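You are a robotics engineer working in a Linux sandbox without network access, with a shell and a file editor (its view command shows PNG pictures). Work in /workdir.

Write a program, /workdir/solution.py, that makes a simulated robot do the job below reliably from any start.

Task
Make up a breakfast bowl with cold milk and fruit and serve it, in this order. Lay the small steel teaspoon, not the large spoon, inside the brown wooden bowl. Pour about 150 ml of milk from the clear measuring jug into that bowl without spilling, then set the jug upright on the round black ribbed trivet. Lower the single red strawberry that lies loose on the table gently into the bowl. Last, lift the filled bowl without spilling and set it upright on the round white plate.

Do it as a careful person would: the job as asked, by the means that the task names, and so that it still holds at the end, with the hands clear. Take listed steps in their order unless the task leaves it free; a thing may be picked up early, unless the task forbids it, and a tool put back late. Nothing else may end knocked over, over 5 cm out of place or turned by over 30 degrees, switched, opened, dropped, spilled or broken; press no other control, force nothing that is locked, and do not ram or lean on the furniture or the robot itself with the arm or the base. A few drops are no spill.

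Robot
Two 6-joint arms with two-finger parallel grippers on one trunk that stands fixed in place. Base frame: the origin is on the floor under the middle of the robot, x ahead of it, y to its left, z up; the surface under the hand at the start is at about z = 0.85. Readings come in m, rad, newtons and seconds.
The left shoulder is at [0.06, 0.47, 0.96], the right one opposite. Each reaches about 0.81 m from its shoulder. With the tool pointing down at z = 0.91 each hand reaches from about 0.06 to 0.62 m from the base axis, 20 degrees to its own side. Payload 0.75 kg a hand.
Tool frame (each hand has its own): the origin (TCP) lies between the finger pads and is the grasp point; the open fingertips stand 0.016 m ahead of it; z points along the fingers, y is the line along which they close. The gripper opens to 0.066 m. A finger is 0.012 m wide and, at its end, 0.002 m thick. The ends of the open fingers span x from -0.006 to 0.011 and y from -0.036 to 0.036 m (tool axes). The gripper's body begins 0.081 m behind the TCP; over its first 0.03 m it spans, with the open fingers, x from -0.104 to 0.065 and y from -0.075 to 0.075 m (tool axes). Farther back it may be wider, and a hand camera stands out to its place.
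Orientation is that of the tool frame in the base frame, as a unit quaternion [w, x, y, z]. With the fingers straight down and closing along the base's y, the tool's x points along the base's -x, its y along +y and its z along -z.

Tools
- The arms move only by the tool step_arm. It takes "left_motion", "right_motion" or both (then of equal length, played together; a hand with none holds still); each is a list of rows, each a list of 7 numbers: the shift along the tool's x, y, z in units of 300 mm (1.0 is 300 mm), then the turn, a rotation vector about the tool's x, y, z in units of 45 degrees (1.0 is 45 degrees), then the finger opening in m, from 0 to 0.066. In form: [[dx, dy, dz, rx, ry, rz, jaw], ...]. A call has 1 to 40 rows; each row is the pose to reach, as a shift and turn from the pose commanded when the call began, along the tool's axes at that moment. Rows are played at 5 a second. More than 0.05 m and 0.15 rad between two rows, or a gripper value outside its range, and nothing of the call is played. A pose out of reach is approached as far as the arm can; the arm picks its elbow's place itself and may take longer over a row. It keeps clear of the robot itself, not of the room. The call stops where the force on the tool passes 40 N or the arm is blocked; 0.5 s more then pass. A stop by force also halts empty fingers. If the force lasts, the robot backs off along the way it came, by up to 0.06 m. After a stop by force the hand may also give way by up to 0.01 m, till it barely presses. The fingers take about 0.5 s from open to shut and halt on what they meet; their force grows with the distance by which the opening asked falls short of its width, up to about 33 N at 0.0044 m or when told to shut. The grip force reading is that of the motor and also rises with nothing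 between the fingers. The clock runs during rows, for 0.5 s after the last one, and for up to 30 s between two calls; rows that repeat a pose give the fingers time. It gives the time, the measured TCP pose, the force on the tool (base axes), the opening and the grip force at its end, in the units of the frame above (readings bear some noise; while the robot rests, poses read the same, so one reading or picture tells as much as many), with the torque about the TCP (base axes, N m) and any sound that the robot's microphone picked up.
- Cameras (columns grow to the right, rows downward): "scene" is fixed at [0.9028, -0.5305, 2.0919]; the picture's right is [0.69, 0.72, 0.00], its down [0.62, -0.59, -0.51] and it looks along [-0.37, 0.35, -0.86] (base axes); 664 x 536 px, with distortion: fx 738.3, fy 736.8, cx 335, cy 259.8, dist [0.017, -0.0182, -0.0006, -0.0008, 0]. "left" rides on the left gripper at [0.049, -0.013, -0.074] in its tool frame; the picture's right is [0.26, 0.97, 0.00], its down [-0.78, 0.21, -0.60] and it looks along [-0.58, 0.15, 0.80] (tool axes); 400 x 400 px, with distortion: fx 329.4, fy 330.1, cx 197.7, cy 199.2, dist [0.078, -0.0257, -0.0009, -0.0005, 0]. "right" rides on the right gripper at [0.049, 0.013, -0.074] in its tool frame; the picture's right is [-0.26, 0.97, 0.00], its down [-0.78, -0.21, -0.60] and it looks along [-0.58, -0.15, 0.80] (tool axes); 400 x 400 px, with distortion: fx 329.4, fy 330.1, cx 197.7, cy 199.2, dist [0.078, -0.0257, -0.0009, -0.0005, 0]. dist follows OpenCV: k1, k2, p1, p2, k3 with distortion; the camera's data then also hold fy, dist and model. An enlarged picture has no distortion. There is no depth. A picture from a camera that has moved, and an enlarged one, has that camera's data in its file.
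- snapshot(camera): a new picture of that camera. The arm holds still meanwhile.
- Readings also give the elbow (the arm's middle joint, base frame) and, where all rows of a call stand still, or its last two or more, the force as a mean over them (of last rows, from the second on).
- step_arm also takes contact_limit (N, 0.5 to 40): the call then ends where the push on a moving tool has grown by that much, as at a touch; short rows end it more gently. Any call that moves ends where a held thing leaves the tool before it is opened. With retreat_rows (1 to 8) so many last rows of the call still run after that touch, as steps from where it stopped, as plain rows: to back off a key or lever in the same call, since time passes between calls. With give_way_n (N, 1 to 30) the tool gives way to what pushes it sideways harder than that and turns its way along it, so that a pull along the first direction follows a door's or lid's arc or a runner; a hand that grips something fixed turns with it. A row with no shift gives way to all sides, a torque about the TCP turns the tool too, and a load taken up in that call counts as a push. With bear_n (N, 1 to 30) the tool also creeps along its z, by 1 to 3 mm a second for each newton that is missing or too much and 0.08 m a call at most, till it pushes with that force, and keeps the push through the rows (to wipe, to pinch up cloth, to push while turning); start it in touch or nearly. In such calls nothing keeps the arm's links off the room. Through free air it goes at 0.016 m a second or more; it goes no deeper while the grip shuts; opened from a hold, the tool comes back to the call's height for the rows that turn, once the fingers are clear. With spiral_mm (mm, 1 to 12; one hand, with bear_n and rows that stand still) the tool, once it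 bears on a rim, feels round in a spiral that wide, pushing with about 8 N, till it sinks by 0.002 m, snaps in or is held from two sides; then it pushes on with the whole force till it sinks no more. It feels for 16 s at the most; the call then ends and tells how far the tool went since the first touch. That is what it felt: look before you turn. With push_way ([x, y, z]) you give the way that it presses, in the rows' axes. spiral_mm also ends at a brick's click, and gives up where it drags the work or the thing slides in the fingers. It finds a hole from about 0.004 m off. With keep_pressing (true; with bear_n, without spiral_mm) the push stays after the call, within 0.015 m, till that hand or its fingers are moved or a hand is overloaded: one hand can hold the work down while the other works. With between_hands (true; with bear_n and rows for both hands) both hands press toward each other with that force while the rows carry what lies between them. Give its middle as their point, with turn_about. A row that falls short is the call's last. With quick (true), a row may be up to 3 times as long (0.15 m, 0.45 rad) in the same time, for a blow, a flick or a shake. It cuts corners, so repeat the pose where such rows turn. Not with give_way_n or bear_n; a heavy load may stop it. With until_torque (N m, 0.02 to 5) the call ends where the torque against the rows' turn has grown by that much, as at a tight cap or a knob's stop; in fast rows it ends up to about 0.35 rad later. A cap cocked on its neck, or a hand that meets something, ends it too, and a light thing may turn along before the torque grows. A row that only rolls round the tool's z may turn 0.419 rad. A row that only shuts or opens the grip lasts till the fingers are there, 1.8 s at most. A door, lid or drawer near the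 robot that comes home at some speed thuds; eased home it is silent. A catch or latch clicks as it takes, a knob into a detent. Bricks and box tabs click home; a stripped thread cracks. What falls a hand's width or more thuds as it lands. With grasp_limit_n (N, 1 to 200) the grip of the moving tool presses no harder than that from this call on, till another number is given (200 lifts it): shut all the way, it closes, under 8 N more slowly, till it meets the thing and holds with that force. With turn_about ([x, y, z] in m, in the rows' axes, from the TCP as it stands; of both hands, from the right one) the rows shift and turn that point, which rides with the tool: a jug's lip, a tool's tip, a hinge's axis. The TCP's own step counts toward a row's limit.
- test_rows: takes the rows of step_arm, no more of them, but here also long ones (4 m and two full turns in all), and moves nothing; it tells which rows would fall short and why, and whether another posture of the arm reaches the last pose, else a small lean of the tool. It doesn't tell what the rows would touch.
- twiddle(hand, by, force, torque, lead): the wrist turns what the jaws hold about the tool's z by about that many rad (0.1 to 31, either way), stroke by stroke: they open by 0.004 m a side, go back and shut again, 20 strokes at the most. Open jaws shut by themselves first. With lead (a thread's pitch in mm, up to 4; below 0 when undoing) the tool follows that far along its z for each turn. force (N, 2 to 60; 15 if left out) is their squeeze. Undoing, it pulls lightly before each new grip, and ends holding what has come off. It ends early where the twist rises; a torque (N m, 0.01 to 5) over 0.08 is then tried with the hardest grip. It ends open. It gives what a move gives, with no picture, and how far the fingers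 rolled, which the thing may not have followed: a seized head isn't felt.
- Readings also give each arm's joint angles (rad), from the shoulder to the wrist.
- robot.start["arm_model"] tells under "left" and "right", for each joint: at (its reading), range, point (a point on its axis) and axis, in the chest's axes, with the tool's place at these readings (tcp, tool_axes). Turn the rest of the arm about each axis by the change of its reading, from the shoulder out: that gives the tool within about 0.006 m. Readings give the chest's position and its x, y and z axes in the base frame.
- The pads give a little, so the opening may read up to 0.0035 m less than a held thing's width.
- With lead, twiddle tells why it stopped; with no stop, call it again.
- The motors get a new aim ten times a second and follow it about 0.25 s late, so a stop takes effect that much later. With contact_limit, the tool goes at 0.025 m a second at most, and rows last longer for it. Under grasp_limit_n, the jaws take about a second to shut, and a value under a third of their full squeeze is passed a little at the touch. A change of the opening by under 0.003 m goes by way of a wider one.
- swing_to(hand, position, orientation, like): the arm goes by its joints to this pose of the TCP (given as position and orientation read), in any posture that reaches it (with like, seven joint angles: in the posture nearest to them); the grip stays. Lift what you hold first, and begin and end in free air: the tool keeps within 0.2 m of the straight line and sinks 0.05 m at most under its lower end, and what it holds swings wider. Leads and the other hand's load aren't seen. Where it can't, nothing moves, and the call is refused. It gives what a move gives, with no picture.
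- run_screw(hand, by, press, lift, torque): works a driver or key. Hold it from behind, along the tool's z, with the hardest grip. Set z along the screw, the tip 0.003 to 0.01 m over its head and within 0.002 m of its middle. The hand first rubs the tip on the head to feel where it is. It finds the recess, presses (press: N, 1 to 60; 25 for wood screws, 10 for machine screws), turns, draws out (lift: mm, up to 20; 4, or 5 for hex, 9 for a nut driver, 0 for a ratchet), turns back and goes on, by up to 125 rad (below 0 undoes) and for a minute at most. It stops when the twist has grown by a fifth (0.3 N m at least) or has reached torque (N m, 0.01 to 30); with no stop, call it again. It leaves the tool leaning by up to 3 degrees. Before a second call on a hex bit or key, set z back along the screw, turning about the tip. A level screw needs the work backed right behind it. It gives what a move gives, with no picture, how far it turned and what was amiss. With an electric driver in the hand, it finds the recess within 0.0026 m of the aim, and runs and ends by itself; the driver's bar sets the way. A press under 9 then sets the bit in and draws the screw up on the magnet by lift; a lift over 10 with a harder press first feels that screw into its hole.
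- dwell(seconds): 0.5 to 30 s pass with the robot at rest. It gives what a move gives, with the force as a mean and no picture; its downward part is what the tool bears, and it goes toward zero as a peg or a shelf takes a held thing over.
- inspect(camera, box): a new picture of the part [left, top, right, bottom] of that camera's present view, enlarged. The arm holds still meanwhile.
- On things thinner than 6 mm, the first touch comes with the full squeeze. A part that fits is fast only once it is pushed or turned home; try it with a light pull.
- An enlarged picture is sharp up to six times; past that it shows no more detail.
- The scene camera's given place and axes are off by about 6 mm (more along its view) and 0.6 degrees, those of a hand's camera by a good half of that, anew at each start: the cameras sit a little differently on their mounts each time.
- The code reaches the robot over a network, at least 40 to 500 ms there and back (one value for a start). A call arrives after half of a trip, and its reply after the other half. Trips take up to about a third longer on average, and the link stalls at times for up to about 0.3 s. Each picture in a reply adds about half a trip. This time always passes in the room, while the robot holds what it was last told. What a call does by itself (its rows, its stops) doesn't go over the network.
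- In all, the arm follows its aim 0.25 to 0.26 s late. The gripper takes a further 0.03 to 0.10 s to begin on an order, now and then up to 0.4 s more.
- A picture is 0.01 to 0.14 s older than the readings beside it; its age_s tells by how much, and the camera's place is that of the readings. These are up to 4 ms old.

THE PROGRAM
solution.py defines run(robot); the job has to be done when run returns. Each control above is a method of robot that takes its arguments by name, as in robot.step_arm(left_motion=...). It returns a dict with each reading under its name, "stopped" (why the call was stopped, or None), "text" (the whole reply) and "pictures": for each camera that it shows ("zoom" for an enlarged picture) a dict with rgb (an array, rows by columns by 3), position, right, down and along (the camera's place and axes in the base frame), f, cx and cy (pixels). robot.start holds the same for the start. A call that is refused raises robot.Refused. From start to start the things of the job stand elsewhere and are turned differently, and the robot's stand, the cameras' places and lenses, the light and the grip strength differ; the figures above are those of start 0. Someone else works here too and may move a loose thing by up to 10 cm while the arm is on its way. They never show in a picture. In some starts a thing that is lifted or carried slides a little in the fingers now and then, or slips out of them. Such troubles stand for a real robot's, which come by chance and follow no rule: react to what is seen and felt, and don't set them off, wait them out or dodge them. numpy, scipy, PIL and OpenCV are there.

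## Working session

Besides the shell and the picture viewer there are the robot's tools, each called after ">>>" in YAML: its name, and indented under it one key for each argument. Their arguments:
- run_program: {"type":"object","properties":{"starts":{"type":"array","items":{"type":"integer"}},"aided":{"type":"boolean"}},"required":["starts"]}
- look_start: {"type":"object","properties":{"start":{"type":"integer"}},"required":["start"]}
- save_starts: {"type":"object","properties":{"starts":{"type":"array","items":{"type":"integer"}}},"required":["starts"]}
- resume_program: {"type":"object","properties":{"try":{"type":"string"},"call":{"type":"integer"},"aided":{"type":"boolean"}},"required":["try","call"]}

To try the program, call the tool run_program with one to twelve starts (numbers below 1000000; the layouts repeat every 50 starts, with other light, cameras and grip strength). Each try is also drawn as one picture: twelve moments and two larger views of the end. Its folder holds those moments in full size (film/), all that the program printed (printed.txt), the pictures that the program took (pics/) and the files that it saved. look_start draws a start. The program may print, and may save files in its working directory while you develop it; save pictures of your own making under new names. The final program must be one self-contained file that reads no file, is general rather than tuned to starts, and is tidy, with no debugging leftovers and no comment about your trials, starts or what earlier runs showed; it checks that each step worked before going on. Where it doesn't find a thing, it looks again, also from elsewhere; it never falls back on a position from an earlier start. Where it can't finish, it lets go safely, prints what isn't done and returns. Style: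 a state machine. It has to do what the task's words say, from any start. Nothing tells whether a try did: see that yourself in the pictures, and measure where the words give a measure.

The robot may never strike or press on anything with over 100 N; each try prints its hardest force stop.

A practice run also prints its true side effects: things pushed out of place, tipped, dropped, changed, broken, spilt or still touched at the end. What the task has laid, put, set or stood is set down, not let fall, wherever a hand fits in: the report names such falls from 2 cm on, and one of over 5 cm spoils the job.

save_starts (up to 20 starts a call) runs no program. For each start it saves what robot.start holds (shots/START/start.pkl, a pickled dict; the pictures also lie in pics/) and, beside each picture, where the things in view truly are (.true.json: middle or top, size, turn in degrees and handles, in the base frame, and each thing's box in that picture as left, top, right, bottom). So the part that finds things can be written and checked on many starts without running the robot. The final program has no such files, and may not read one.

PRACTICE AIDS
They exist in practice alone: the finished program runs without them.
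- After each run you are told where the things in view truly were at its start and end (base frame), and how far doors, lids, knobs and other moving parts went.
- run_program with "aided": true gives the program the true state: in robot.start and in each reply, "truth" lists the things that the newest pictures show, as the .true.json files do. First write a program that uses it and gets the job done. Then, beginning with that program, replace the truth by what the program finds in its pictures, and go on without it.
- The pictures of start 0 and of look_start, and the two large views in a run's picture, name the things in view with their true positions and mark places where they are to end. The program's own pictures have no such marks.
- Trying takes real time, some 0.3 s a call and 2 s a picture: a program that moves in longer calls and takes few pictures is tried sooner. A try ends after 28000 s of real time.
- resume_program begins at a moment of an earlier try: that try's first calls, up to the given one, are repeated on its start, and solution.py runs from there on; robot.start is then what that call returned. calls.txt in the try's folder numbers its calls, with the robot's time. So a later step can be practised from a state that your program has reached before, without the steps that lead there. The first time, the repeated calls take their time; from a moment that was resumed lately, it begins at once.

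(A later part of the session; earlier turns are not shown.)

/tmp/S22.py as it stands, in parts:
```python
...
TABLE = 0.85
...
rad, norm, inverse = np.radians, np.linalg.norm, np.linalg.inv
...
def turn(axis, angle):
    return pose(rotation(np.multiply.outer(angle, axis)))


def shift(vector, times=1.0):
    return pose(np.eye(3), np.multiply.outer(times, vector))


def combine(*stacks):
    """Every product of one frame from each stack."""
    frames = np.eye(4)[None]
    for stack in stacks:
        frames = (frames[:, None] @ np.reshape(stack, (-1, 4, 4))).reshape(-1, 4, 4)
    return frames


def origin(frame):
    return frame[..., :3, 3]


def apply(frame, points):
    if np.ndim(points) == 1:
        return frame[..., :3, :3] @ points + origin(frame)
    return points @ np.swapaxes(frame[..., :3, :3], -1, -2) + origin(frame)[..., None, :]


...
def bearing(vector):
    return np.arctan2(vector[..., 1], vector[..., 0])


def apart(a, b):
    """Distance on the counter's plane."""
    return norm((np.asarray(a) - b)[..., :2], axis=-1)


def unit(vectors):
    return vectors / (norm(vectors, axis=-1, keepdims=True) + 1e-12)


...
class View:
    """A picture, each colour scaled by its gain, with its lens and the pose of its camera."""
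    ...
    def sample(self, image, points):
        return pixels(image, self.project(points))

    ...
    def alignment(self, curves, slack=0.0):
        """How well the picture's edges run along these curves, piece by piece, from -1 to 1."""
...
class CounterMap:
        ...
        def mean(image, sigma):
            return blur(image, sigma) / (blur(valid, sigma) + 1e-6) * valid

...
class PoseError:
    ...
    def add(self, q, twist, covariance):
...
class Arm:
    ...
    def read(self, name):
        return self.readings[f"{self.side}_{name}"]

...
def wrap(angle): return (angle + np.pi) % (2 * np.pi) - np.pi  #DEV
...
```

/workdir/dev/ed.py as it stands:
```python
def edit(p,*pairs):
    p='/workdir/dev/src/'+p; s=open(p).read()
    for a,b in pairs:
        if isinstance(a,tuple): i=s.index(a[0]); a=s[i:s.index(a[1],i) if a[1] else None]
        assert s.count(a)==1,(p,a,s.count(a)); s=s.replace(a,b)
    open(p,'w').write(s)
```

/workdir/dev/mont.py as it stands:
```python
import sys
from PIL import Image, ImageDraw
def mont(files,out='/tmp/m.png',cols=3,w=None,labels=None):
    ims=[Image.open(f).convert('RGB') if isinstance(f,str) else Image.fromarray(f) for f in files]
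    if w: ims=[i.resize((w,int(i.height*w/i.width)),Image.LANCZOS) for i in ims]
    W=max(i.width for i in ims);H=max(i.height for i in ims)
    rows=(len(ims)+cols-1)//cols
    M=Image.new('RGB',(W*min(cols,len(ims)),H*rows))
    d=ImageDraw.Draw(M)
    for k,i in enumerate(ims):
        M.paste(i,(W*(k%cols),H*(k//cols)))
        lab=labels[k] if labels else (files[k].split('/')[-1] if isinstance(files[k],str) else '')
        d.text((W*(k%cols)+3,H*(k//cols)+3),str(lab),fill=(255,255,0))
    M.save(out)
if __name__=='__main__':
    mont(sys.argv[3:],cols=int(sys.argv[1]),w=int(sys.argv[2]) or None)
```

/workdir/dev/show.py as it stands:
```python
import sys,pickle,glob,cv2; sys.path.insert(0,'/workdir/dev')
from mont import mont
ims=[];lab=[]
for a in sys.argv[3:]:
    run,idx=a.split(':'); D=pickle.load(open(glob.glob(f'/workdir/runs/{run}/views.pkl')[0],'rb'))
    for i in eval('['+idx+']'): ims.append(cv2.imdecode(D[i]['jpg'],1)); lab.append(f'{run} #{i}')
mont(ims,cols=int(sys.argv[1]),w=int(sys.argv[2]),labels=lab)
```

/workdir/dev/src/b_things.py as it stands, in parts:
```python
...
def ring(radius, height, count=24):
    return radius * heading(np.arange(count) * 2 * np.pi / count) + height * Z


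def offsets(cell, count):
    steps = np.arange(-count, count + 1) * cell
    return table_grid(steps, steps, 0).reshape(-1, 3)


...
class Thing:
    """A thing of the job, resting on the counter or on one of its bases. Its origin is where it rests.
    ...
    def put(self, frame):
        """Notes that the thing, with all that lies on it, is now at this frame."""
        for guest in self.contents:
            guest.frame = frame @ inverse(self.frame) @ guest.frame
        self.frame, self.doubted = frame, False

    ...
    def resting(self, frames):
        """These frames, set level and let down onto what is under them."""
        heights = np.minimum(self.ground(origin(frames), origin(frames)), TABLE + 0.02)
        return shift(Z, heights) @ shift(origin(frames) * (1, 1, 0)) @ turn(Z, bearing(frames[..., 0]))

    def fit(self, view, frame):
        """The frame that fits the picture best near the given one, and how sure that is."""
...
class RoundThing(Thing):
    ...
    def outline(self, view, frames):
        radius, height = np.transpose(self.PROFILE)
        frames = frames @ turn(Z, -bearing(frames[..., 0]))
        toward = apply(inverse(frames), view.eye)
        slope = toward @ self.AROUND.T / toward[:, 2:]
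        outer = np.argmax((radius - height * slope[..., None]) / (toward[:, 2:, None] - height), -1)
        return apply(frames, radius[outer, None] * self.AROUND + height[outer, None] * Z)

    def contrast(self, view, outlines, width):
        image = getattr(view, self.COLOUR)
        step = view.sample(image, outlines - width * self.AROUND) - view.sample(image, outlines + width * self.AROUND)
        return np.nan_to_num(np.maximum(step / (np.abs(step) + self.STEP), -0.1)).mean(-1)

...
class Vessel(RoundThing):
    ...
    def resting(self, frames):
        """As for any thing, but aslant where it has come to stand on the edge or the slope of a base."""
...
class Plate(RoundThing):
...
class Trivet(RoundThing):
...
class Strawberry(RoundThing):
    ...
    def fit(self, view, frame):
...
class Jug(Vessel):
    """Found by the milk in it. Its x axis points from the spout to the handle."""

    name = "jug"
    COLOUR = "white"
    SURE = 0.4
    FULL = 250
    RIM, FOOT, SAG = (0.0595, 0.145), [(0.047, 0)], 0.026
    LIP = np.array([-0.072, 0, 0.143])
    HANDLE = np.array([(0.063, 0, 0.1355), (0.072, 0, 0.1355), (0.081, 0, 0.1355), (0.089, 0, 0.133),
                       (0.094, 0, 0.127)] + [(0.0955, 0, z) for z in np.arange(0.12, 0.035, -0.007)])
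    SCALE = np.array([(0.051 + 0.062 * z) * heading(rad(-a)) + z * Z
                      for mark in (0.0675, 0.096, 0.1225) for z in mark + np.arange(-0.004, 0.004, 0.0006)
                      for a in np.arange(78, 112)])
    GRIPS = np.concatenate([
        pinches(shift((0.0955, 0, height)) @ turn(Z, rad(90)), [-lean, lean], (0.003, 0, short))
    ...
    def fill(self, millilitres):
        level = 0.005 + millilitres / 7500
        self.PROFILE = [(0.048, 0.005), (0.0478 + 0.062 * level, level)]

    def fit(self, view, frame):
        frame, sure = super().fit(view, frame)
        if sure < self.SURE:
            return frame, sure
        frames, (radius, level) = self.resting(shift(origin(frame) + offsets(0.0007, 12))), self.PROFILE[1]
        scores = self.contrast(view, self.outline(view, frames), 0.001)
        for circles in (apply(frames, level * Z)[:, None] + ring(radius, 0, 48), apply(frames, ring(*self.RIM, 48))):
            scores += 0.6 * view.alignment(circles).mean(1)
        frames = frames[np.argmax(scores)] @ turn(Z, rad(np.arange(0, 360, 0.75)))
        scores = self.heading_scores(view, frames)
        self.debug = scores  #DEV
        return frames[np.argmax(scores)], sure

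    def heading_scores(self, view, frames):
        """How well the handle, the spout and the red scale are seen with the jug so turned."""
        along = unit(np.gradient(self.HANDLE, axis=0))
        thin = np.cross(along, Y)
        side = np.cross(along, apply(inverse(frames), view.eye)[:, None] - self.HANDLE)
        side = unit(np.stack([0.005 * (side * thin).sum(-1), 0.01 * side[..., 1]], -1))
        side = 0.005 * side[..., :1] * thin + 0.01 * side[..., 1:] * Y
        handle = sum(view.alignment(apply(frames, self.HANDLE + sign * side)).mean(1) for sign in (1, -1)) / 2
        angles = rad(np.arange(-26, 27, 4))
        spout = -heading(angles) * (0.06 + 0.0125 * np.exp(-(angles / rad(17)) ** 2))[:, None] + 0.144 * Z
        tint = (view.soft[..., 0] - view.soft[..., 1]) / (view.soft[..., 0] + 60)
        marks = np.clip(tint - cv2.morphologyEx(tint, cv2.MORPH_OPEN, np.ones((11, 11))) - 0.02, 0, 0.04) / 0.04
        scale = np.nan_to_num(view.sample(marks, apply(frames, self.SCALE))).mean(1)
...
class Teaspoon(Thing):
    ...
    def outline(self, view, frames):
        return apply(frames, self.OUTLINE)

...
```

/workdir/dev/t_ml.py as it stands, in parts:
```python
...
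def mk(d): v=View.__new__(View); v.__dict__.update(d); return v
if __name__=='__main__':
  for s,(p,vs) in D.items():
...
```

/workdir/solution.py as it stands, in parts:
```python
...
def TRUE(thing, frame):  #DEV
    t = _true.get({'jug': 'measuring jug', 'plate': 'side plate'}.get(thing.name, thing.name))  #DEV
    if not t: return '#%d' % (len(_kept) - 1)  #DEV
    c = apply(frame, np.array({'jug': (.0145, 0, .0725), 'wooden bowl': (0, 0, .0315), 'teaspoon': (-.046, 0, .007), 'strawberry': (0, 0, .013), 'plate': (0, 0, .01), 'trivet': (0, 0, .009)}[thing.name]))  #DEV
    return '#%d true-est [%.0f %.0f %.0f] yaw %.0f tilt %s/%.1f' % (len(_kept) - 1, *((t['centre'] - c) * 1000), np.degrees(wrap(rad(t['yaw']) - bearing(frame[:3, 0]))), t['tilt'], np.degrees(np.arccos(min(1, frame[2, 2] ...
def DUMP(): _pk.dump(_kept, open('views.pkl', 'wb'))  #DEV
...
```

>>> run_program:
  starts: [1001,1002,1003,1004,1006,1007,1008,1009,1010,1031]
  aided: true

```text
start 1001: the program ran to its end; ended at 650 s after 424 calls; force stops 0; side effects: none; picture: runs/053_start1001/film.png
truly, at the start (base frame, m): teaspoon middle [0.338, 0.037, 0.857], turned 177.0 degrees; wooden bowl middle [0.5, -0.029, 0.882], turned -90.0 degrees; measuring jug middle [0.364, 0.2, 0.922], turned -77.0 degrees; trivet top [0.706, 0.272, 0.868], turned 112.0 degrees; strawberry middle [0.318, -0.197, 0.863], turned -135.0 degrees; side plate middle [0.52, -0.312, 0.86], turned -134.0 degrees
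truly, at the end (base frame, m): teaspoon middle [0.546, -0.312, 0.899], turned 178.0 degrees; wooden bowl middle [0.522, -0.311, 0.888], turned -116.0 degrees; measuring jug middle [0.704, 0.288, 0.94], turned 105.0 degrees; trivet top [0.706, 0.272, 0.868], turned 112.0 degrees; strawberry middle [0.489, -0.337, 0.882], turned 46.0 degrees; side plate middle [0.52, -0.311, 0.86], turned -134.0 degrees
truly, parts that move: kitchen scale tare button slides from 0 (shut) to 2 (open) mm: -0 at the start, -0 to -0 on the way, -0 at the end; left hot plate heat dial turns from 210 (shut) to 0 (open) degrees: 210 at the start, 210 to 210 on the way, 210 at the end; right hot plate heat dial turns from 210 (shut) to 0 (open) degrees: 210 at the start, 210 to 210 on the way, 210 at the end
astray stand_jug 0.107
While trying to set the bowl on the plate: the wooden bowl seems to hang low in the fingers.
astray serve 0.043
While trying to set the bowl on the plate: the wooden bowl seems to hang low in the fingers.
Breakfast is served, with about 142 ml of milk.

start 1002: the program ran to its end; ended at 538 s after 429 calls; force stops 0; side effects: spilled 62 ml or g; something was spilt; picture: runs/053_start1002/film.png
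truly, at the start (base frame, m): teaspoon middle [0.281, -0.039, 0.857], turned 108.0 degrees; wooden bowl middle [0.446, -0.044, 0.882], turned -82.0 degrees; measuring jug middle [0.336, 0.186, 0.922], turned 22.0 degrees; trivet top [0.59, 0.282, 0.868], turned -173.0 degrees; strawberry middle [0.271, -0.3, 0.863], turned 163.0 degrees; side plate middle [0.42, -0.261, 0.86], turned 95.0 degrees; trivet middle [0.59, 0.282, 0.859], turned -173.0 degrees
truly, at the end (base frame, m): teaspoon middle [0.474, -0.243, 0.909], turned 163.0 degrees; wooden bowl middle [0.421, -0.266, 0.888], turned -106.0 degrees; measuring jug middle [0.591, 0.293, 0.94], turned 89.0 degrees; strawberry middle [0.419, -0.245, 0.877], turned 60.0 degrees; side plate middle [0.42, -0.261, 0.86], turned 95.0 degrees
truly, parts that move: kitchen scale tare button slides from 0 (shut) to 2 (open) mm: -0 at the start, -0 to -0 on the way, -0 at the end; left hot plate heat dial turns from 210 (shut) to 0 (open) degrees: 210 at the start, 210 to 210 on the way, 210 at the end
While trying to pick up the teaspoon: the teaspoon is no longer where it was.
astray stand_jug 0.099
While trying to set the bowl on the plate: the wooden bowl seems to hang low in the fingers.
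astray serve 0.109
Breakfast is served, with about 157 ml of milk.

start 1003: the program ran to its end; ended at 736 s after 426 calls; force stops 0; side effects: none; picture: runs/053_start1003/film.png
truly, at the start (base frame, m): teaspoon middle [0.284, 0.024, 0.857], turned -175.0 degrees; wooden bowl middle [0.448, -0.029, 0.882], turned 92.0 degrees; measuring jug middle [0.379, 0.263, 0.922], turned 52.0 degrees; trivet top [0.655, 0.183, 0.868], turned 91.0 degrees; strawberry middle [0.242, -0.254, 0.863], turned 85.0 degrees; side plate middle [0.455, -0.281, 0.86], turned -25.0 degrees
truly, at the end (base frame, m): teaspoon middle [0.454, -0.307, 0.899], turned 137.0 degrees; wooden bowl middle [0.452, -0.279, 0.888], turned 66.0 degrees; measuring jug middle [0.656, 0.2, 0.94], turned 91.0 degrees; trivet top [0.655, 0.183, 0.868], turned 91.0 degrees; strawberry middle [0.437, -0.312, 0.877], turned -7.0 degrees; side plate middle [0.458, -0.28, 0.86], turned -21.0 degrees
truly, parts that move: kitchen scale tare button slides from 0 (shut) to 2 (open) mm: -0 at the start, -0 to -0 on the way, -0 at the end; left hot plate heat dial turns from 210 (shut) to 0 (open) degrees: 210 at the start, 210 to 210 on the way, 210 at the end; right hot plate heat dial turns from 210 (shut) to 0 (open) degrees: 210 at the start, 210 to 210 on the way, 210 at the end
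While trying to pick up the teaspoon: the teaspoon is no longer where it was.
astray stand_jug 0.099
astray serve 0.075
Breakfast is served, with about 146 ml of milk.

start 1004: the program ran to its end; ended at 538 s after 378 calls; force stops 0; side effects: none; picture: runs/053_start1004/film.png
truly, at the start (base frame, m): teaspoon middle [0.26, -0.141, 0.857], turned 105.0 degrees; wooden bowl middle [0.45, -0.033, 0.882], turned -90.0 degrees; measuring jug middle [0.364, 0.249, 0.922], turned -112.0 degrees; trivet top [0.632, 0.271, 0.868], turned -39.0 degrees; strawberry middle [0.318, -0.18, 0.863], turned -88.0 degrees; side plate middle [0.507, -0.241, 0.86], turned -79.0 degrees
truly, at the end (base frame, m): teaspoon middle [0.53, -0.228, 0.9], turned -135.0 degrees; wooden bowl middle [0.506, -0.24, 0.888], turned -113.0 degrees; measuring jug middle [0.622, 0.251, 0.94], turned -125.0 degrees; trivet top [0.632, 0.271, 0.868], turned -39.0 degrees; strawberry middle [0.475, -0.234, 0.877], turned -109.0 degrees; side plate middle [0.505, -0.241, 0.86], turned -82.0 degrees
truly, parts that move: kitchen scale tare button slides from 0 (shut) to 2 (open) mm: -0 at the start, -0 to -0 on the way, -0 at the end; left hot plate heat dial turns from 210 (shut) to 0 (open) degrees: 210 at the start, 210 to 210 on the way, 210 at the end; right hot plate heat dial turns from 210 (shut) to 0 (open) degrees: 210 at the start, 210 to 210 on the way, 210 at the end
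astray stand_jug 0.129
astray serve 0.041
Breakfast is served, with about 142 ml of milk.

start 1006: the program ran to its end; ended at 604 s after 412 calls; force stops 0; side effects: spilled 6 ml or g; something was spilt; picture: runs/053_start1006/film.png
truly, at the start (base frame, m): teaspoon middle [0.269, 0.011, 0.857], turned 114.0 degrees; wooden bowl middle [0.416, 0.0, 0.882], turned -90.0 degrees; measuring jug middle [0.324, 0.24, 0.922], turned -138.0 degrees; trivet top [0.599, 0.207, 0.868], turned 103.0 degrees; strawberry middle [0.248, -0.247, 0.863], turned -96.0 degrees; side plate middle [0.396, -0.2, 0.86], turned -90.0 degrees; trivet middle [0.599, 0.207, 0.859], turned 103.0 degrees
truly, at the end (base frame, m): teaspoon middle [0.419, -0.217, 0.898], turned 104.0 degrees; wooden bowl middle [0.421, -0.198, 0.888], turned -79.0 degrees; measuring jug middle [0.586, 0.201, 0.94], turned -165.0 degrees; trivet top [0.599, 0.207, 0.868], turned 103.0 degrees; strawberry middle [0.417, -0.166, 0.883], turned 141.0 degrees; side plate middle [0.419, -0.197, 0.86], turned -62.0 degrees
truly, parts that move: kitchen scale tare button slides from 0 (shut) to 2 (open) mm: -0 at the start, -0 to -0 on the way, -0 at the end
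While trying to set the jug on the trivet: the jug seems to hang low in the fingers.
astray stand_jug 0.116
While trying to pick up the jug: the jug is no longer where it was.
While trying to set the bowl on the plate: the wooden bowl seems to hang low in the fingers.
astray serve 0.104
While trying to set the bowl on the plate: the wooden bowl seems to hang low in the fingers.
Breakfast is served, with about 146 ml of milk.

start 1007: the program ran to its end; ended at 707 s after 446 calls; force stops 0; side effects: none; picture: runs/053_start1007/film.png
truly, at the start (base frame, m): teaspoon middle [0.271, -0.055, 0.857], turned 83.0 degrees; wooden bowl middle [0.473, -0.067, 0.882], turned -11.0 degrees; measuring jug middle [0.352, 0.195, 0.922], turned 78.0 degrees; trivet top [0.564, 0.218, 0.868], turned -27.0 degrees; strawberry middle [0.336, -0.173, 0.863], turned 6.0 degrees; side plate middle [0.471, -0.316, 0.86], turned 6.0 degrees; trivet middle [0.564, 0.218, 0.859], turned -27.0 degrees
truly, at the end (base frame, m): teaspoon middle [0.493, -0.073, 0.892], turned 166.0 degrees; wooden bowl middle [0.473, -0.067, 0.882], turned -11.0 degrees; measuring jug middle [0.611, 0.102, 0.934], turned 44.0 degrees; trivet top [0.564, 0.218, 0.868], turned -27.0 degrees; strawberry middle [0.336, -0.173, 0.863], turned 6.0 degrees; side plate middle [0.471, -0.316, 0.86], turned 6.0 degrees
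truly, parts that move: kitchen scale tare button slides from 0 (shut) to 2 (open) mm: -0 at the start, -0 to -0 on the way, -0 at the end; left hot plate heat dial turns from 210 (shut) to 0 (open) degrees: 210 at the start, 210 to 210 on the way, 210 at the end; dial turns from 0 (shut) to 355 (open) degrees: 0 at the start, 0 to 0 on the way, 0 at the end; right hot plate heat dial turns from 210 (shut) to 0 (open) degrees: 210 at the start, 210 to 210 on the way, 210 at the end
While trying to pour the milk: the jug seems to hang low in the fingers.
astray stand_jug 0.099
While trying to pick up the jug: the fingers did not close on the jug.
While trying to pick up the jug: the fingers did not close on the jug.
While trying to pick up the jug: the fingers did not close on the jug.
While trying to pick up the jug: the fingers did not close on the jug.
While trying to pick up the jug: the fingers did not close on the jug.
While trying to pick up the jug: the fingers did not close on the jug.
While trying to pick up the jug: the fingers did not close on the jug.
While trying to pick up the jug: the fingers did not close on the jug.
Not done: pick up the jug; pour the milk; set the jug on the trivet; pick up the strawberry; lower the strawberry into the bowl; lift the bowl; set the bowl on the plate.

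start 1008: the program ran to its end; ended at 519 s after 410 calls; force stops 0; side effects: none; picture: runs/053_start1008/film.png
truly, at the start (base frame, m): teaspoon middle [0.274, -0.089, 0.857], turned 77.0 degrees; wooden bowl middle [0.427, -0.109, 0.882], turned -85.0 degrees; measuring jug middle [0.299, 0.177, 0.922], turned -11.0 degrees; trivet top [0.549, 0.144, 0.868], turned 167.0 degrees; strawberry middle [0.281, -0.212, 0.863], turned -165.0 degrees; side plate middle [0.494, -0.329, 0.86], turned -5.0 degrees; trivet middle [0.549, 0.144, 0.859], turned 167.0 degrees
truly, at the end (base frame, m): teaspoon middle [0.516, -0.337, 0.9], turned 163.0 degrees; wooden bowl middle [0.491, -0.326, 0.888], turned -127.0 degrees; measuring jug middle [0.548, 0.158, 0.94], turned 104.0 degrees; strawberry middle [0.472, -0.36, 0.878], turned 9.0 degrees; side plate middle [0.493, -0.329, 0.86], turned -6.0 degrees
truly, parts that move: kitchen scale tare button slides from 0 (shut) to 2 (open) mm: -0 at the start, -0 to -0 on the way, -0 at the end; left hot plate heat dial turns from 210 (shut) to 0 (open) degrees: 210 at the start, 210 to 210 on the way, 210 at the end; right hot plate heat dial turns from 210 (shut) to 0 (open) degrees: 210 at the start, 210 to 210 on the way, 210 at the end
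astray stand_jug 0.132
While trying to set the bowl on the plate: the wooden bowl seems to hang low in the fingers.
astray serve 0.073
Breakfast is served, with about 151 ml of milk.

start 1009: the program ran to its end; ended at 635 s after 500 calls; force stops 0; side effects: none; picture: runs/053_start1009/film.png
truly, at the start (base frame, m): teaspoon middle [0.311, -0.078, 0.857], turned -100.0 degrees; wooden bowl middle [0.514, -0.011, 0.882], turned -123.0 degrees; measuring jug middle [0.359, 0.206, 0.922], turned 22.0 degrees; trivet top [0.612, 0.286, 0.868], turned -163.0 degrees; strawberry middle [0.305, -0.262, 0.863], turned 76.0 degrees; side plate middle [0.512, -0.282, 0.86], turned 166.0 degrees
truly, at the end (base frame, m): teaspoon middle [0.536, -0.267, 0.9], turned -154.0 degrees; wooden bowl middle [0.51, -0.28, 0.888], turned -159.0 degrees; measuring jug middle [0.604, 0.299, 0.94], turned 137.0 degrees; trivet top [0.612, 0.286, 0.868], turned -163.0 degrees; strawberry middle [0.479, -0.268, 0.876], turned 70.0 degrees; side plate middle [0.516, -0.285, 0.86], turned 172.0 degrees
truly, parts that move: kitchen scale tare button slides from 0 (shut) to 2 (open) mm: -0 at the start, -0 to -0 on the way, -0 at the end; left hot plate heat dial turns from 210 (shut) to 0 (open) degrees: 210 at the start, 210 to 210 on the way, 210 at the end; right hot plate heat dial turns from 210 (shut) to 0 (open) degrees: 210 at the start, 210 to 210 on the way, 210 at the end
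astray stand_jug 0.09
While trying to pick up the jug: the fingers did not close on the jug.
While trying to pick up the jug: the fingers did not close on the jug.
astray serve 0.142
Breakfast is served, with about 157 ml of milk.

start 1010: the program ran to its end; ended at 754 s after 455 calls; force stops 0; side effects: measuring jug tipped; spilled 97 ml or g; something was spilt; picture: runs/053_start1010/film.png
truly, at the start (base frame, m): teaspoon middle [0.267, 0.055, 0.857], turned 116.0 degrees; wooden bowl middle [0.429, 0.047, 0.882], turned 91.0 degrees; measuring jug middle [0.338, 0.265, 0.922], turned 176.0 degrees; trivet top [0.602, 0.326, 0.868], turned -145.0 degrees; strawberry middle [0.272, -0.216, 0.863], turned -37.0 degrees; side plate middle [0.474, -0.214, 0.86], turned 147.0 degrees
truly, at the end (base frame, m): teaspoon middle [0.447, 0.032, 0.893], turned 134.0 degrees; wooden bowl middle [0.429, 0.046, 0.882], turned 92.0 degrees; measuring jug middle [0.437, 0.219, 0.898], turned 119.0 degrees; trivet top [0.602, 0.326, 0.868], turned -145.0 degrees; strawberry middle [0.272, -0.216, 0.863], turned -37.0 degrees; side plate middle [0.474, -0.214, 0.86], turned 147.0 degrees
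truly, parts that move: kitchen scale tare button slides from 0 (shut) to 2 (open) mm: -0 at the start, -0 to -0 on the way, -0 at the end; left hot plate heat dial turns from 210 (shut) to 0 (open) degrees: 210 at the start, 210 to 210 on the way, 210 at the end; right hot plate heat dial turns from 210 (shut) to 0 (open) degrees: 210 at the start, 210 to 210 on the way, 210 at the end
astray stand_jug 0.13
While trying to pick up the jug: the jug is no longer where it was.
While trying to pick up the jug: there is no way to hold the jug that will do.
While trying to pick up the jug: the jug is no longer where it was.
While trying to see where the jug is: the jug is not to be seen.
While trying to pick up the jug: the jug is no longer where it was.
While trying to pick up the jug: there is no way to hold the jug that will do.
While trying to pick up the jug: there is no way to hold the jug that will do.
While trying to pick up the jug: the jug is no longer where it was.
Not done: pick up the jug; pour the milk; set the jug on the trivet; pick up the strawberry; lower the strawberry into the bowl; lift the bowl; set the bowl on the plate.

start 1031: the program ran to its end; ended at 705 s after 485 calls; force stops 0; side effects: measuring jug tipped; spilled 117 ml or g; something was spilt; picture: runs/053_start1031/film.png
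truly, at the start (base frame, m): teaspoon middle [0.297, -0.144, 0.857], turned 1.0 degrees; wooden bowl middle [0.405, -0.026, 0.882], turned 81.0 degrees; measuring jug middle [0.316, 0.283, 0.922], turned 4.0 degrees; trivet top [0.663, 0.212, 0.868], turned 108.0 degrees; strawberry middle [0.322, -0.235, 0.863], turned 86.0 degrees; side plate middle [0.508, -0.277, 0.86], turned -172.0 degrees; kitchen scale tare button middle [0.664, -0.305, 0.869], slid to -0.0 (shut 0.0, open 0.002)
truly, at the end (base frame, m): teaspoon middle [0.514, -0.221, 0.909], turned -112.0 degrees; wooden bowl middle [0.503, -0.279, 0.888], turned 63.0 degrees; measuring jug middle [0.467, 0.149, 0.898], turned 178.0 degrees; trivet top [0.666, 0.215, 0.868], turned 107.0 degrees; strawberry middle [0.473, -0.27, 0.875], turned 110.0 degrees; side plate middle [0.508, -0.277, 0.86], turned -172.0 degrees
truly, parts that move: kitchen scale tare button slides from 0 (shut) to 2 (open) mm: -0 at the start, -0 to -0 on the way, -0 at the end; left hot plate heat dial turns from 210 (shut) to 0 (open) degrees: 210 at the start, 210 to 210 on the way, 210 at the end; dial turns from 0 (shut) to 355 (open) degrees: 0 at the start, 0 to 0 on the way, 0 at the end; right hot plate heat dial turns from 210 (shut) to 0 (open) degrees: 210 at the start, 210 to 210 on the way, 210 at the end
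astray stand_jug 0.127
While trying to pick up the jug: the fingers did not close on the jug.
While trying to pick up the jug: the fingers did not close on the jug.
While trying to pick up the jug: the jug is no longer where it was.
astray serve 0.115
Breakfast is served, with about 146 ml of milk.
```

```bash
cd /workdir && cp dev/old/solution_v21_final.py solution.py; for s in 1007 1009 1010 1031 1006; do echo "--- $s"; awk '/== STAND_JUG/{f=1} /== CHECK_BERRY/{f=0} f' runs/053_start$s/log.txt | grep -E "fit jug|TROUBLE|set down|opened|width|plan" | sed 's/\[[-0-9. ]*|[-0-9. ]*\]//; s/true-est//; s/cam up.*//; s/  */ /g' | uniq | head -$([ $s = 1031 ] && echo 26 || echo 11); done
```

```text
--- 1007
 set down #82 [8 -6 16] yaw -2 tilt 3/0.8
 opened #83 [16 -24 8] yaw -2 tilt 14/0.8
 fit jug scene 0.8157 [0.597 0.103 0.862] #85 [23 12 0] yaw -123 tilt 14/13.8
 plan 1.1027 left lean 76.0 
 width 0.0 25.6
TROUBLE the fingers did not close on the jug
 fit jug scene 0.8202 [0.597 0.103 0.862] #97 [24 13 0] yaw -126 tilt 14/13.6
 plan 1.037 left lean 64.0 
 width 0.0 26.1
TROUBLE the fingers did not close on the jug
 fit jug scene 0.8196 [0.597 0.103 0.862] #109 [23 12 0] yaw -125 tilt 14/13.6
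--- 1009
 set down #87 [-4 -14 -1] yaw -0 tilt 0/0.8
 opened #88 [-22 -28 -2] yaw 2 tilt 18/0.8
 fit jug scene 0.3939 [0.549 0.229 0.866] #90 [-6 -9 -1] yaw 1 tilt 20/18.8
 fit jug scene 0.4793 [0.501 0.004 0.85 ] #91 [7 215 14] yaw 126 tilt 20/0.0
 fit jug scene 0.4158 [0.543 0.229 0.865] #92 [0 -10 0] yaw -0 tilt 20/17.7
 fit jug scene 0.2534 [ 0.344 -0.362 0.85 ] #93 [164 578 14] yaw 114 tilt 20/0.0
 fit jug scene 0.405 [0.641 0.265 0.868] #94 [-131 -40 -4] yaw 150 tilt 20/0.0
 fit jug scene 0.1447 [ 0.48 -0.236 0.863] #95 [20 458 2] yaw 113 tilt 20/7.4
 fit jug hand 0.4548 [0.541 0.229 0.865] #96 [-5 17 5] yaw -160 tilt 20/17.2
 fit jug hand 0.4419 [0.541 0.229 0.865] #96 [-5 17 5] yaw -160 tilt 20/17.3
 fit jug hand 0.381 [0.732 0.293 0.861] #96 [-241 -77 8] yaw 114 tilt 20/13.1
--- 1010
 set down #83 [-5 8 2] yaw 1 tilt 1/0.4
 opened #84 [-3 4 -7] yaw -17 tilt 15/0.4
 fit jug scene 0.6382 [0.498 0.238 0.85 ] #86 [-12 9 7] yaw 2 tilt 13/0.0
 plan 1.7747 left lean 42.0 
TROUBLE the jug is no longer where it was
 fit jug scene 0.2411 [0.498 0.27 0.861] #93 [-32 -49 -31] yaw -45 tilt 86/12.8
 fit jug scene 0.4671 [0.431 0.018 0.85 ] #94 [7 187 -24] yaw 26 tilt 86/0.0
 fit jug scene 0.2901 [ 0.298 -0.32 0.85 ] #95 [124 539 -24] yaw 119 tilt 86/0.0
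 fit jug scene 0.2679 [ 0.292 -0.036 0.85 ] #96 [130 255 -24] yaw 119 tilt 86/0.0
 fit jug scene 0.3561 [0.602 0.352 0.868] #97 [-180 -133 -42] yaw 119 tilt 86/0.0
 fit jug scene 0.1347 [ 0.456 -0.257 0.862] #98 [-39 470 -35] yaw 120 tilt 86/6.3
--- 1031
 set down #78 [8 -0 -3] yaw 1 tilt 1/0.6
 opened #79 [4 2 -6] yaw 5 tilt 16/0.6
 fit jug scene 0.462 [0.587 0.158 0.868] #81 [4 2 3] yaw -119 tilt 28/2.9
 fit jug scene 0.5133 [ 0.391 -0.027 0.85 ] #82 [169 193 20] yaw 64 tilt 28/0.0
 fit jug scene 0.3614 [0.573 0.156 0.864] #83 [5 17 6] yaw 51 tilt 28/16.7
 fit jug scene 0.2383 [ 0.294 -0.37 0.85 ] #84 [266 532 20] yaw 47 tilt 28/0.0
 fit jug scene 0.3391 [0.67 0.24 0.868] #85 [-111 -78 2] yaw 47 tilt 28/0.0
 fit jug scene 0.1404 [ 0.517 -0.275 0.858] #86 [44 439 12] yaw 47 tilt 28/1.7
 plan 0.3592 left lean 42.0 
 width 0.0 22.1
TROUBLE the fingers did not close on the jug
 fit jug scene 0.4492 [0.588 0.157 0.868] #97 [-15 11 1] yaw 63 tilt 27/10.8
 fit jug scene 0.5202 [ 0.391 -0.027 0.85 ] #98 [171 189 19] yaw 69 tilt 27/0.0
 fit jug scene 0.3438 [0.574 0.153 0.864] #99 [4 17 5] yaw 52 tilt 27/16.5
 fit jug scene 0.2365 [0.292 0.036 0.85 ] #100 [269 121 19] yaw 47 tilt 27/0.0
 fit jug scene 0.3423 [0.67 0.239 0.868] #101 [-110 -82 1] yaw 47 tilt 27/0.0
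 fit jug scene 0.1509 [ 0.518 -0.275 0.858] #102 [45 434 11] yaw 47 tilt 27/1.7
 fit jug hand 0.4248 [0.587 0.158 0.868] #103 [-13 0 0] yaw 22 tilt 27/11.2
 fit jug hand 0.4232 [0.587 0.158 0.868] #103 [-12 1 0] yaw 21 tilt 27/11.9
 fit jug hand 0.3543 [0.774 0.229 0.862] #103 [-230 -74 13] yaw 51 tilt 27/14.0
 fit jug hand 0.3901 [0.653 0.226 0.868] #103 [-92 -69 1] yaw 47 tilt 27/0.0
 fit jug hand 0.3904 [0.653 0.226 0.868] #103 [-92 -69 1] yaw 47 tilt 27/0.0
 fit jug hand 0.0 [ 0.473 -0.318 0.864] #103 [80 469 8] yaw 48 tilt 27/8.0
 fit jug hand 0.4349 [0.586 0.159 0.868] #104 [-13 -1 0] yaw 23 tilt 27/10.9
 fit jug hand 0.4369 [0.587 0.159 0.868] #104 [-3 18 3] yaw 143 tilt 27/7.3
 fit jug hand 0.368 [0.652 0.227 0.868] #104 [-92 -70 1] yaw 47 tilt 27/0.0
--- 1006
TROUBLE the jug seems to hang low in the fingers
 set down #79 [-1 -0 19] yaw 1 tilt 8/0.3
 opened #80 [-5 1 17] yaw -7 tilt 13/0.3
 fit jug scene 0.5632 [0.497 0.178 0.863] #82 [-5 6 -0] yaw 1 tilt 16/16.0
 plan 0.4897 left lean 42.0 
TROUBLE the jug is no longer where it was
 fit jug scene 0.5711 [0.508 0.163 0.865] #89 [-2 6 -1] yaw 2 tilt 17/17.7
 plan 0.4081 left lean 42.0 
 width 0.0095 30.8
 set down #106 [-0 5 -3] yaw -0 tilt 0/0.2
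 opened #107 [1 5 -3] yaw -0 tilt 0/0.2
```

```bash
cd /workdir && cat > dev/jugset.py <<'E'
# collects jug sightings from dev runs: (run, index, kind, view data, guess, trivet frame, plate frame, truth, ml)
import glob,re,pickle,numpy as np
out=[]
for f in sorted(glob.glob('runs/053*/log.txt')+glob.glob('runs/034*/log.txt')+glob.glob('runs/022*/log.txt')):
    V=pickle.load(open(f.replace('log.txt','views.pkl'),'rb')); pos={}; off={}; ml=250; seen=set()
    for l in open(f):
        if 'settled' in l: ml=250-float(l.split()[1])
        m=re.match(r'   fit (.*) (scene|hand) ([-\d.]+) \[(.*?)\] \[.*?\] #(\d+)(?: true-est \[(.*?)\] yaw (\S+) tilt (\d+))?',l)
        if not m: continue
        p=np.array(m[4].split(),float)
        if m[1] in('trivet','plate') and m[6] and np.abs(np.array(m[6].split(),float)).max()<40: pos[m[1]]=p; off[m[1]]=np.array(m[6].split(),float)/1000
        if m[1]=='jug' and m[6] and 'trivet' in pos:
            key=(m[5],tuple(np.round(p[:2]/.04)))
            if key in seen or sum(k[1]==key[1] for k in seen)>3: continue
            seen.add(key); v=V[int(m[5])]
            out.append(dict(run=f[5:-8],i=int(m[5]),kind=m[2],v={k:v[k] for k in v if k!='truth'},guess=p,pos=dict(pos),off=off['trivet'],true=v['truth']['measuring jug'],ml=ml))
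pickle.dump(out,open('/tmp/jugset.pkl','wb')); print(len(out))
E
python3 dev/jugset.py; python3 dev/show.py 3 440 053_start1007:85 053_start1009:90 053_start1010:86 053_start1031:81 053_start1006:82 053_start1009:94
```

```text
254
```

View /tmp/m.png

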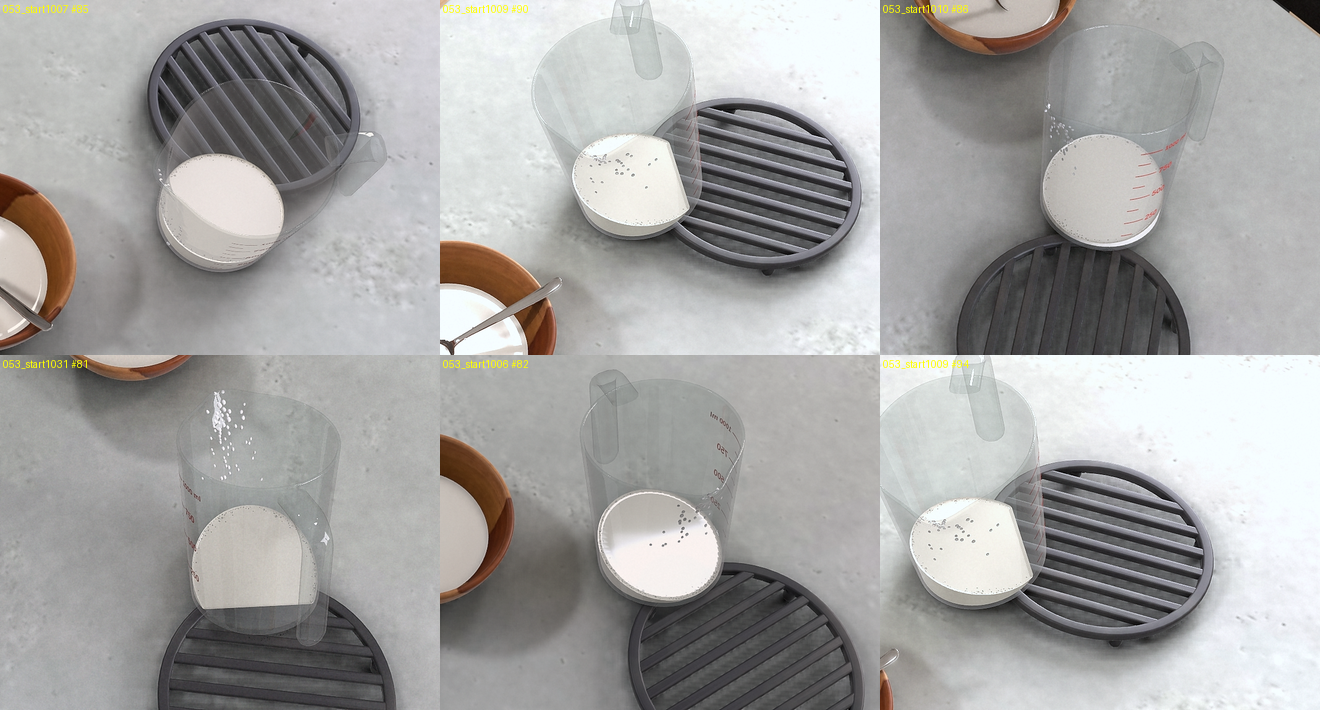

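```bash
cd /workdir && python3 - <<'E'
exec(open('dev/ed.py').read())
edit('b_things.py',
("""        frame, sure = super().fit(view, frame)
        if sure < self.SURE:
            return frame, sure
        frames, (radius, level) = self.resting(shift(origin(frame) + offsets(0.0007, 12))), self.PROFILE[1]
        scores = self.contrast(view, self.outline(view, frames), 0.001)
        for circles in (apply(frames, level * Z)[:, None] + ring(radius, 0, 48), apply(frames, ring(*self.RIM, 48))):
            scores += 0.6 * view.alignment(circles).mean(1)
        frames = frames[np.argmax(scores)] @ turn(Z, rad(np.arange(0, 360, 0.75)))
        scores = self.heading_scores(view, frames)
        self.debug = scores  #DEV
        return frames[np.argmax(scores)], sure
""","""        frame, sure = super().fit(view, frame)
        if sure < 0.8 * self.SURE:
            return frame, sure
        frame, count = shift(origin(frame)), 12
        for base in self.bases:
            if base.frame is not None and -0.015 < apart(origin(frame), base.place) - base.SEAT < 0.06:
                leans = turn(unit(np.cross(Z, origin(frame) - base.place)), rad(np.arange(0, 31, 1.5)))
                frames = combine(Thing.resting(self, shift(offsets(0.002, 9)) @ frame), leans)
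                frames[:, 2, 3] = np.maximum(frames[:, 2, 3], TABLE + self.FOOT[0][0] * apart(frames[..., 2], 0))
                frame, count = frames[np.argmax(self.body_scores(view, frames, 0.001))], 4
        frames = shift(offsets(0.0007, count)) @ frame
        frames = frames[np.argmax(self.body_scores(view, frames, 0))] @ turn(Z, rad(np.arange(0, 360, 0.75)))
        scores = self.heading_scores(view, frames)
        self.debug = scores, frames  #DEV
        return frames[np.argmax(scores)], sure

    def body_scores(self, view, frames, slack):
        \"\"\"How well the milk, its level surface and the rim are seen with the jug at these frames.\"\"\"
        radius, level = self.PROFILE[1]
        scores = self.contrast(view, self.outline(view, frames), 0.001 + slack)
        for circles in (apply(frames, level * Z)[:, None] + ring(radius, 0, 48), apply(frames, ring(*self.RIM, 48))):
            scores += 0.6 * view.alignment(circles, slack).mean(1)
        return scores
"""),("[(0.047, 0)], 0.026","[(0.049, 0)], 0.026"))
E
cat > dev/jugtest.py <<'E'
import sys,pickle,numpy as np,os,cv2,time
os.system('cat /workdir/dev/src/*.py > /tmp/S22.py'); sys.path.insert(0,'/tmp'); os.chdir('/tmp')
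import S22 as S
from multiprocessing import Pool
D=pickle.load(open('/tmp/jugset.pkl','rb'))
def view(v):
    p=v['pose']; w=S.View(dict(rgb=cv2.imdecode(v['jpg'],1),right=p[:3,0],down=p[:3,1],along=p[:3,2],position=p[:3,3],f=v['focal'][0],fy=v['focal'][1],cx=v['centre'][0],cy=v['centre'][1],dist=v['dist'])); return w
def one(d):
    cv2.setNumThreads(1)
    pl,tr=S.Plate(),S.Trivet(); tr.put(S.shift(d['pos']['trivet'])); pl.put(S.shift(d['pos']['plate'])); jug=S.Jug(pl,tr); jug.fill(d['ml'])
    v=view(d['v']); t=time.process_time(); f,s=jug.fit(v,S.shift(d['guess'])); t=time.process_time()-t; T=d['true']
    e=(S.apply(f,np.array([.0145,0,.0725]))+d['off']-T['centre'])*1000
    real=T['tilt']<45 and S.apart(d['guess']+d['off'],T['centre'])<.055
    marg=np.nan
    if hasattr(jug,'debug'):
        sc,fr=jug.debug; dy=np.abs(np.degrees(S.wrap(S.rad(T['yaw'])-S.bearing(fr[...,0])))); marg=sc[dy<8].max()-sc[dy>15].max()
    disc=S.apply(f,jug.PROFILE[1][1]*S.Z)+S.offsets(.002,12)
    b=v.sample(v.white,disc)
    return dict(n='%s#%d %s'%(d['run'][:3]+d['run'][9:],d['i'],d['kind'][0]),real=real,s=s,e=e,yaw=np.degrees(S.wrap(S.rad(T['yaw'])-S.bearing(f[:,0]))),tilt=(T['tilt'],np.degrees(np.arccos(min(1,f[2,2])))),marg=marg,t=t,q=np.exp(np.nanpercentile(b,[25,50,75]))-60)
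if __name__=='__main__':
    R=Pool(8).map(one,D); pickle.dump(R,open('/tmp/R.pkl','wb'))
    for r in R:
        if r['real'] and (r['tilt'][0]>3 or r['tilt'][1]>1 or r['marg']<.15) and (r['n'][-1]=='s' or len(sys.argv)>1): print(r['n'],'%.2f'%r['s'],r['e'].round(),'yaw %.0f tilt %d/%.0f m %.2f'%(r['yaw'],*r['tilt'],r['marg']))
    lv=[r for r in R if r['real'] and r['tilt'][0]<=3]; print('level',len(lv),'margin',np.percentile([r['marg'] for r in lv],[0,5,25,50]),'yaw',max(abs(r['yaw']) for r in lv),'t',max(r['t'] for r in R))
    for k in (1,0):
        g=[r for r in R if r['real']==k and r['s']>.3]; print(k,len(g),'q25',np.nanpercentile([r['q'][0] for r in g],[0,5,25,50,75,95,100]).round(),'ratio',np.nanpercentile([r['q'][0]/r['q'][2] for r in g],[0,5,25,50,75,95,100]).round(2))
E
python3 dev/jugtest.py 2>&1 | grep -v Warn | tail -50
```

```text
  return _nanquantile_unchecked(
  return _nanquantile_unchecked(
  return _nanquantile_unchecked(
  return _nanquantile_unchecked(
  return _nanquantile_unchecked(
  return _nanquantile_unchecked(
  return _nanquantile_unchecked(
  return _nanquantile_unchecked(
022215#98 s 0.80 [-0. -0.  1.] yaw 1 tilt 0/0 m 0.12
022220#85 s 0.61 [ 0. -1.  1.] yaw -1 tilt 0/0 m 0.13
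022223#91 s 0.77 [ -6. -25.   1.] yaw -158 tilt 0/0 m -0.02
0341005#89 s 0.79 [ -1. -27.   1.] yaw 147 tilt 0/0 m -0.05
0341111#93 s 0.80 [-1.  3.  1.] yaw -0 tilt 0/0 m 0.12
0341117#84 s 0.85 [-2.  3.  1.] yaw -1 tilt 0/0 m 0.08
0341134#81 s 0.86 [-11.   1.   1.] yaw -43 tilt 0/0 m -0.35
0531001#87 s 0.48 [ 0. -0.  1.] yaw -0 tilt 12/13 m 0.56
0531002#103 s 0.59 [-2.  4. -0.] yaw -3 tilt 23/21 m 0.13
0531004#86 s 0.63 [-1. -0.  1.] yaw 0 tilt 0/1 m 0.22
0531006#82 s 0.56 [ 9.  1. -6.] yaw -27 tilt 16/1 m -0.11
0531006#89 s 0.58 [ 4.  3. -3.] yaw -13 tilt 17/7 m -0.01
0531006#109 s 0.84 [0. 3. 1.] yaw 2 tilt 0/0 m 0.14
0531007#85 s 0.82 [-23.  -8.  -0.] yaw -125 tilt 14/13 m -0.20
0531007#97 s 0.82 [-23.  -8.  -0.] yaw -125 tilt 14/13 m -0.23
0531007#109 s 0.82 [-23.  -8.  -0.] yaw -125 tilt 14/13 m -0.25
0531007#121 s 0.82 [-23.  -8.  -0.] yaw -125 tilt 14/13 m -0.24
0531008#88 s 0.63 [-1. -2. -1.] yaw -1 tilt 12/10 m 0.20
0531008#108 s 0.82 [-1. -1.  1.] yaw -1 tilt 0/0 m 0.01
0531009#90 s 0.41 [  7. -15. -10.] yaw -146 tilt 20/6 m -0.09
0531009#92 s 0.41 [ 5. 13. -8.] yaw -3 tilt 20/6 m 0.02
0531009#108 s 0.41 [ 11.  -9. -12.] yaw -139 tilt 21/3 m -0.11
0531010#86 s 0.56 [ 3. -2. -1.] yaw 1 tilt 13/10 m 0.29
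0531031#81 s 0.46 [ 15. -12.  -3.] yaw 62 tilt 28/16 m -0.03
0531031#83 s 0.47 [ 11. -14.  -2.] yaw 61 tilt 28/25 m -0.13
0531031#97 s 0.45 [ 1. -2.  1.] yaw -0 tilt 27/27 m 0.16
0531031#99 s 0.35 [-0. -1.  1.] yaw 1 tilt 27/27 m 0.24
0531031#116 s 0.36 [-1. -1.  1.] yaw 0 tilt 27/27 m 0.27
0531031#118 s 0.37 [ 1. -1.  1.] yaw 1 tilt 27/27 m 0.14
level 29 margin [-0.348 -0.038  0.134  0.258] yaw 157.99999999999994 t 0.5018065089999999
1 51 q25 [107. 161. 180. 186. 211. 233. 238.] ratio [0.8  0.84 0.94 0.98 0.99 0.99 0.99]
0 117 q25 [ 51.  54.  65. 150. 162. 194. 246.] ratio [0.39 0.68 0.8  0.9  0.98 0.99 1.  ]
```

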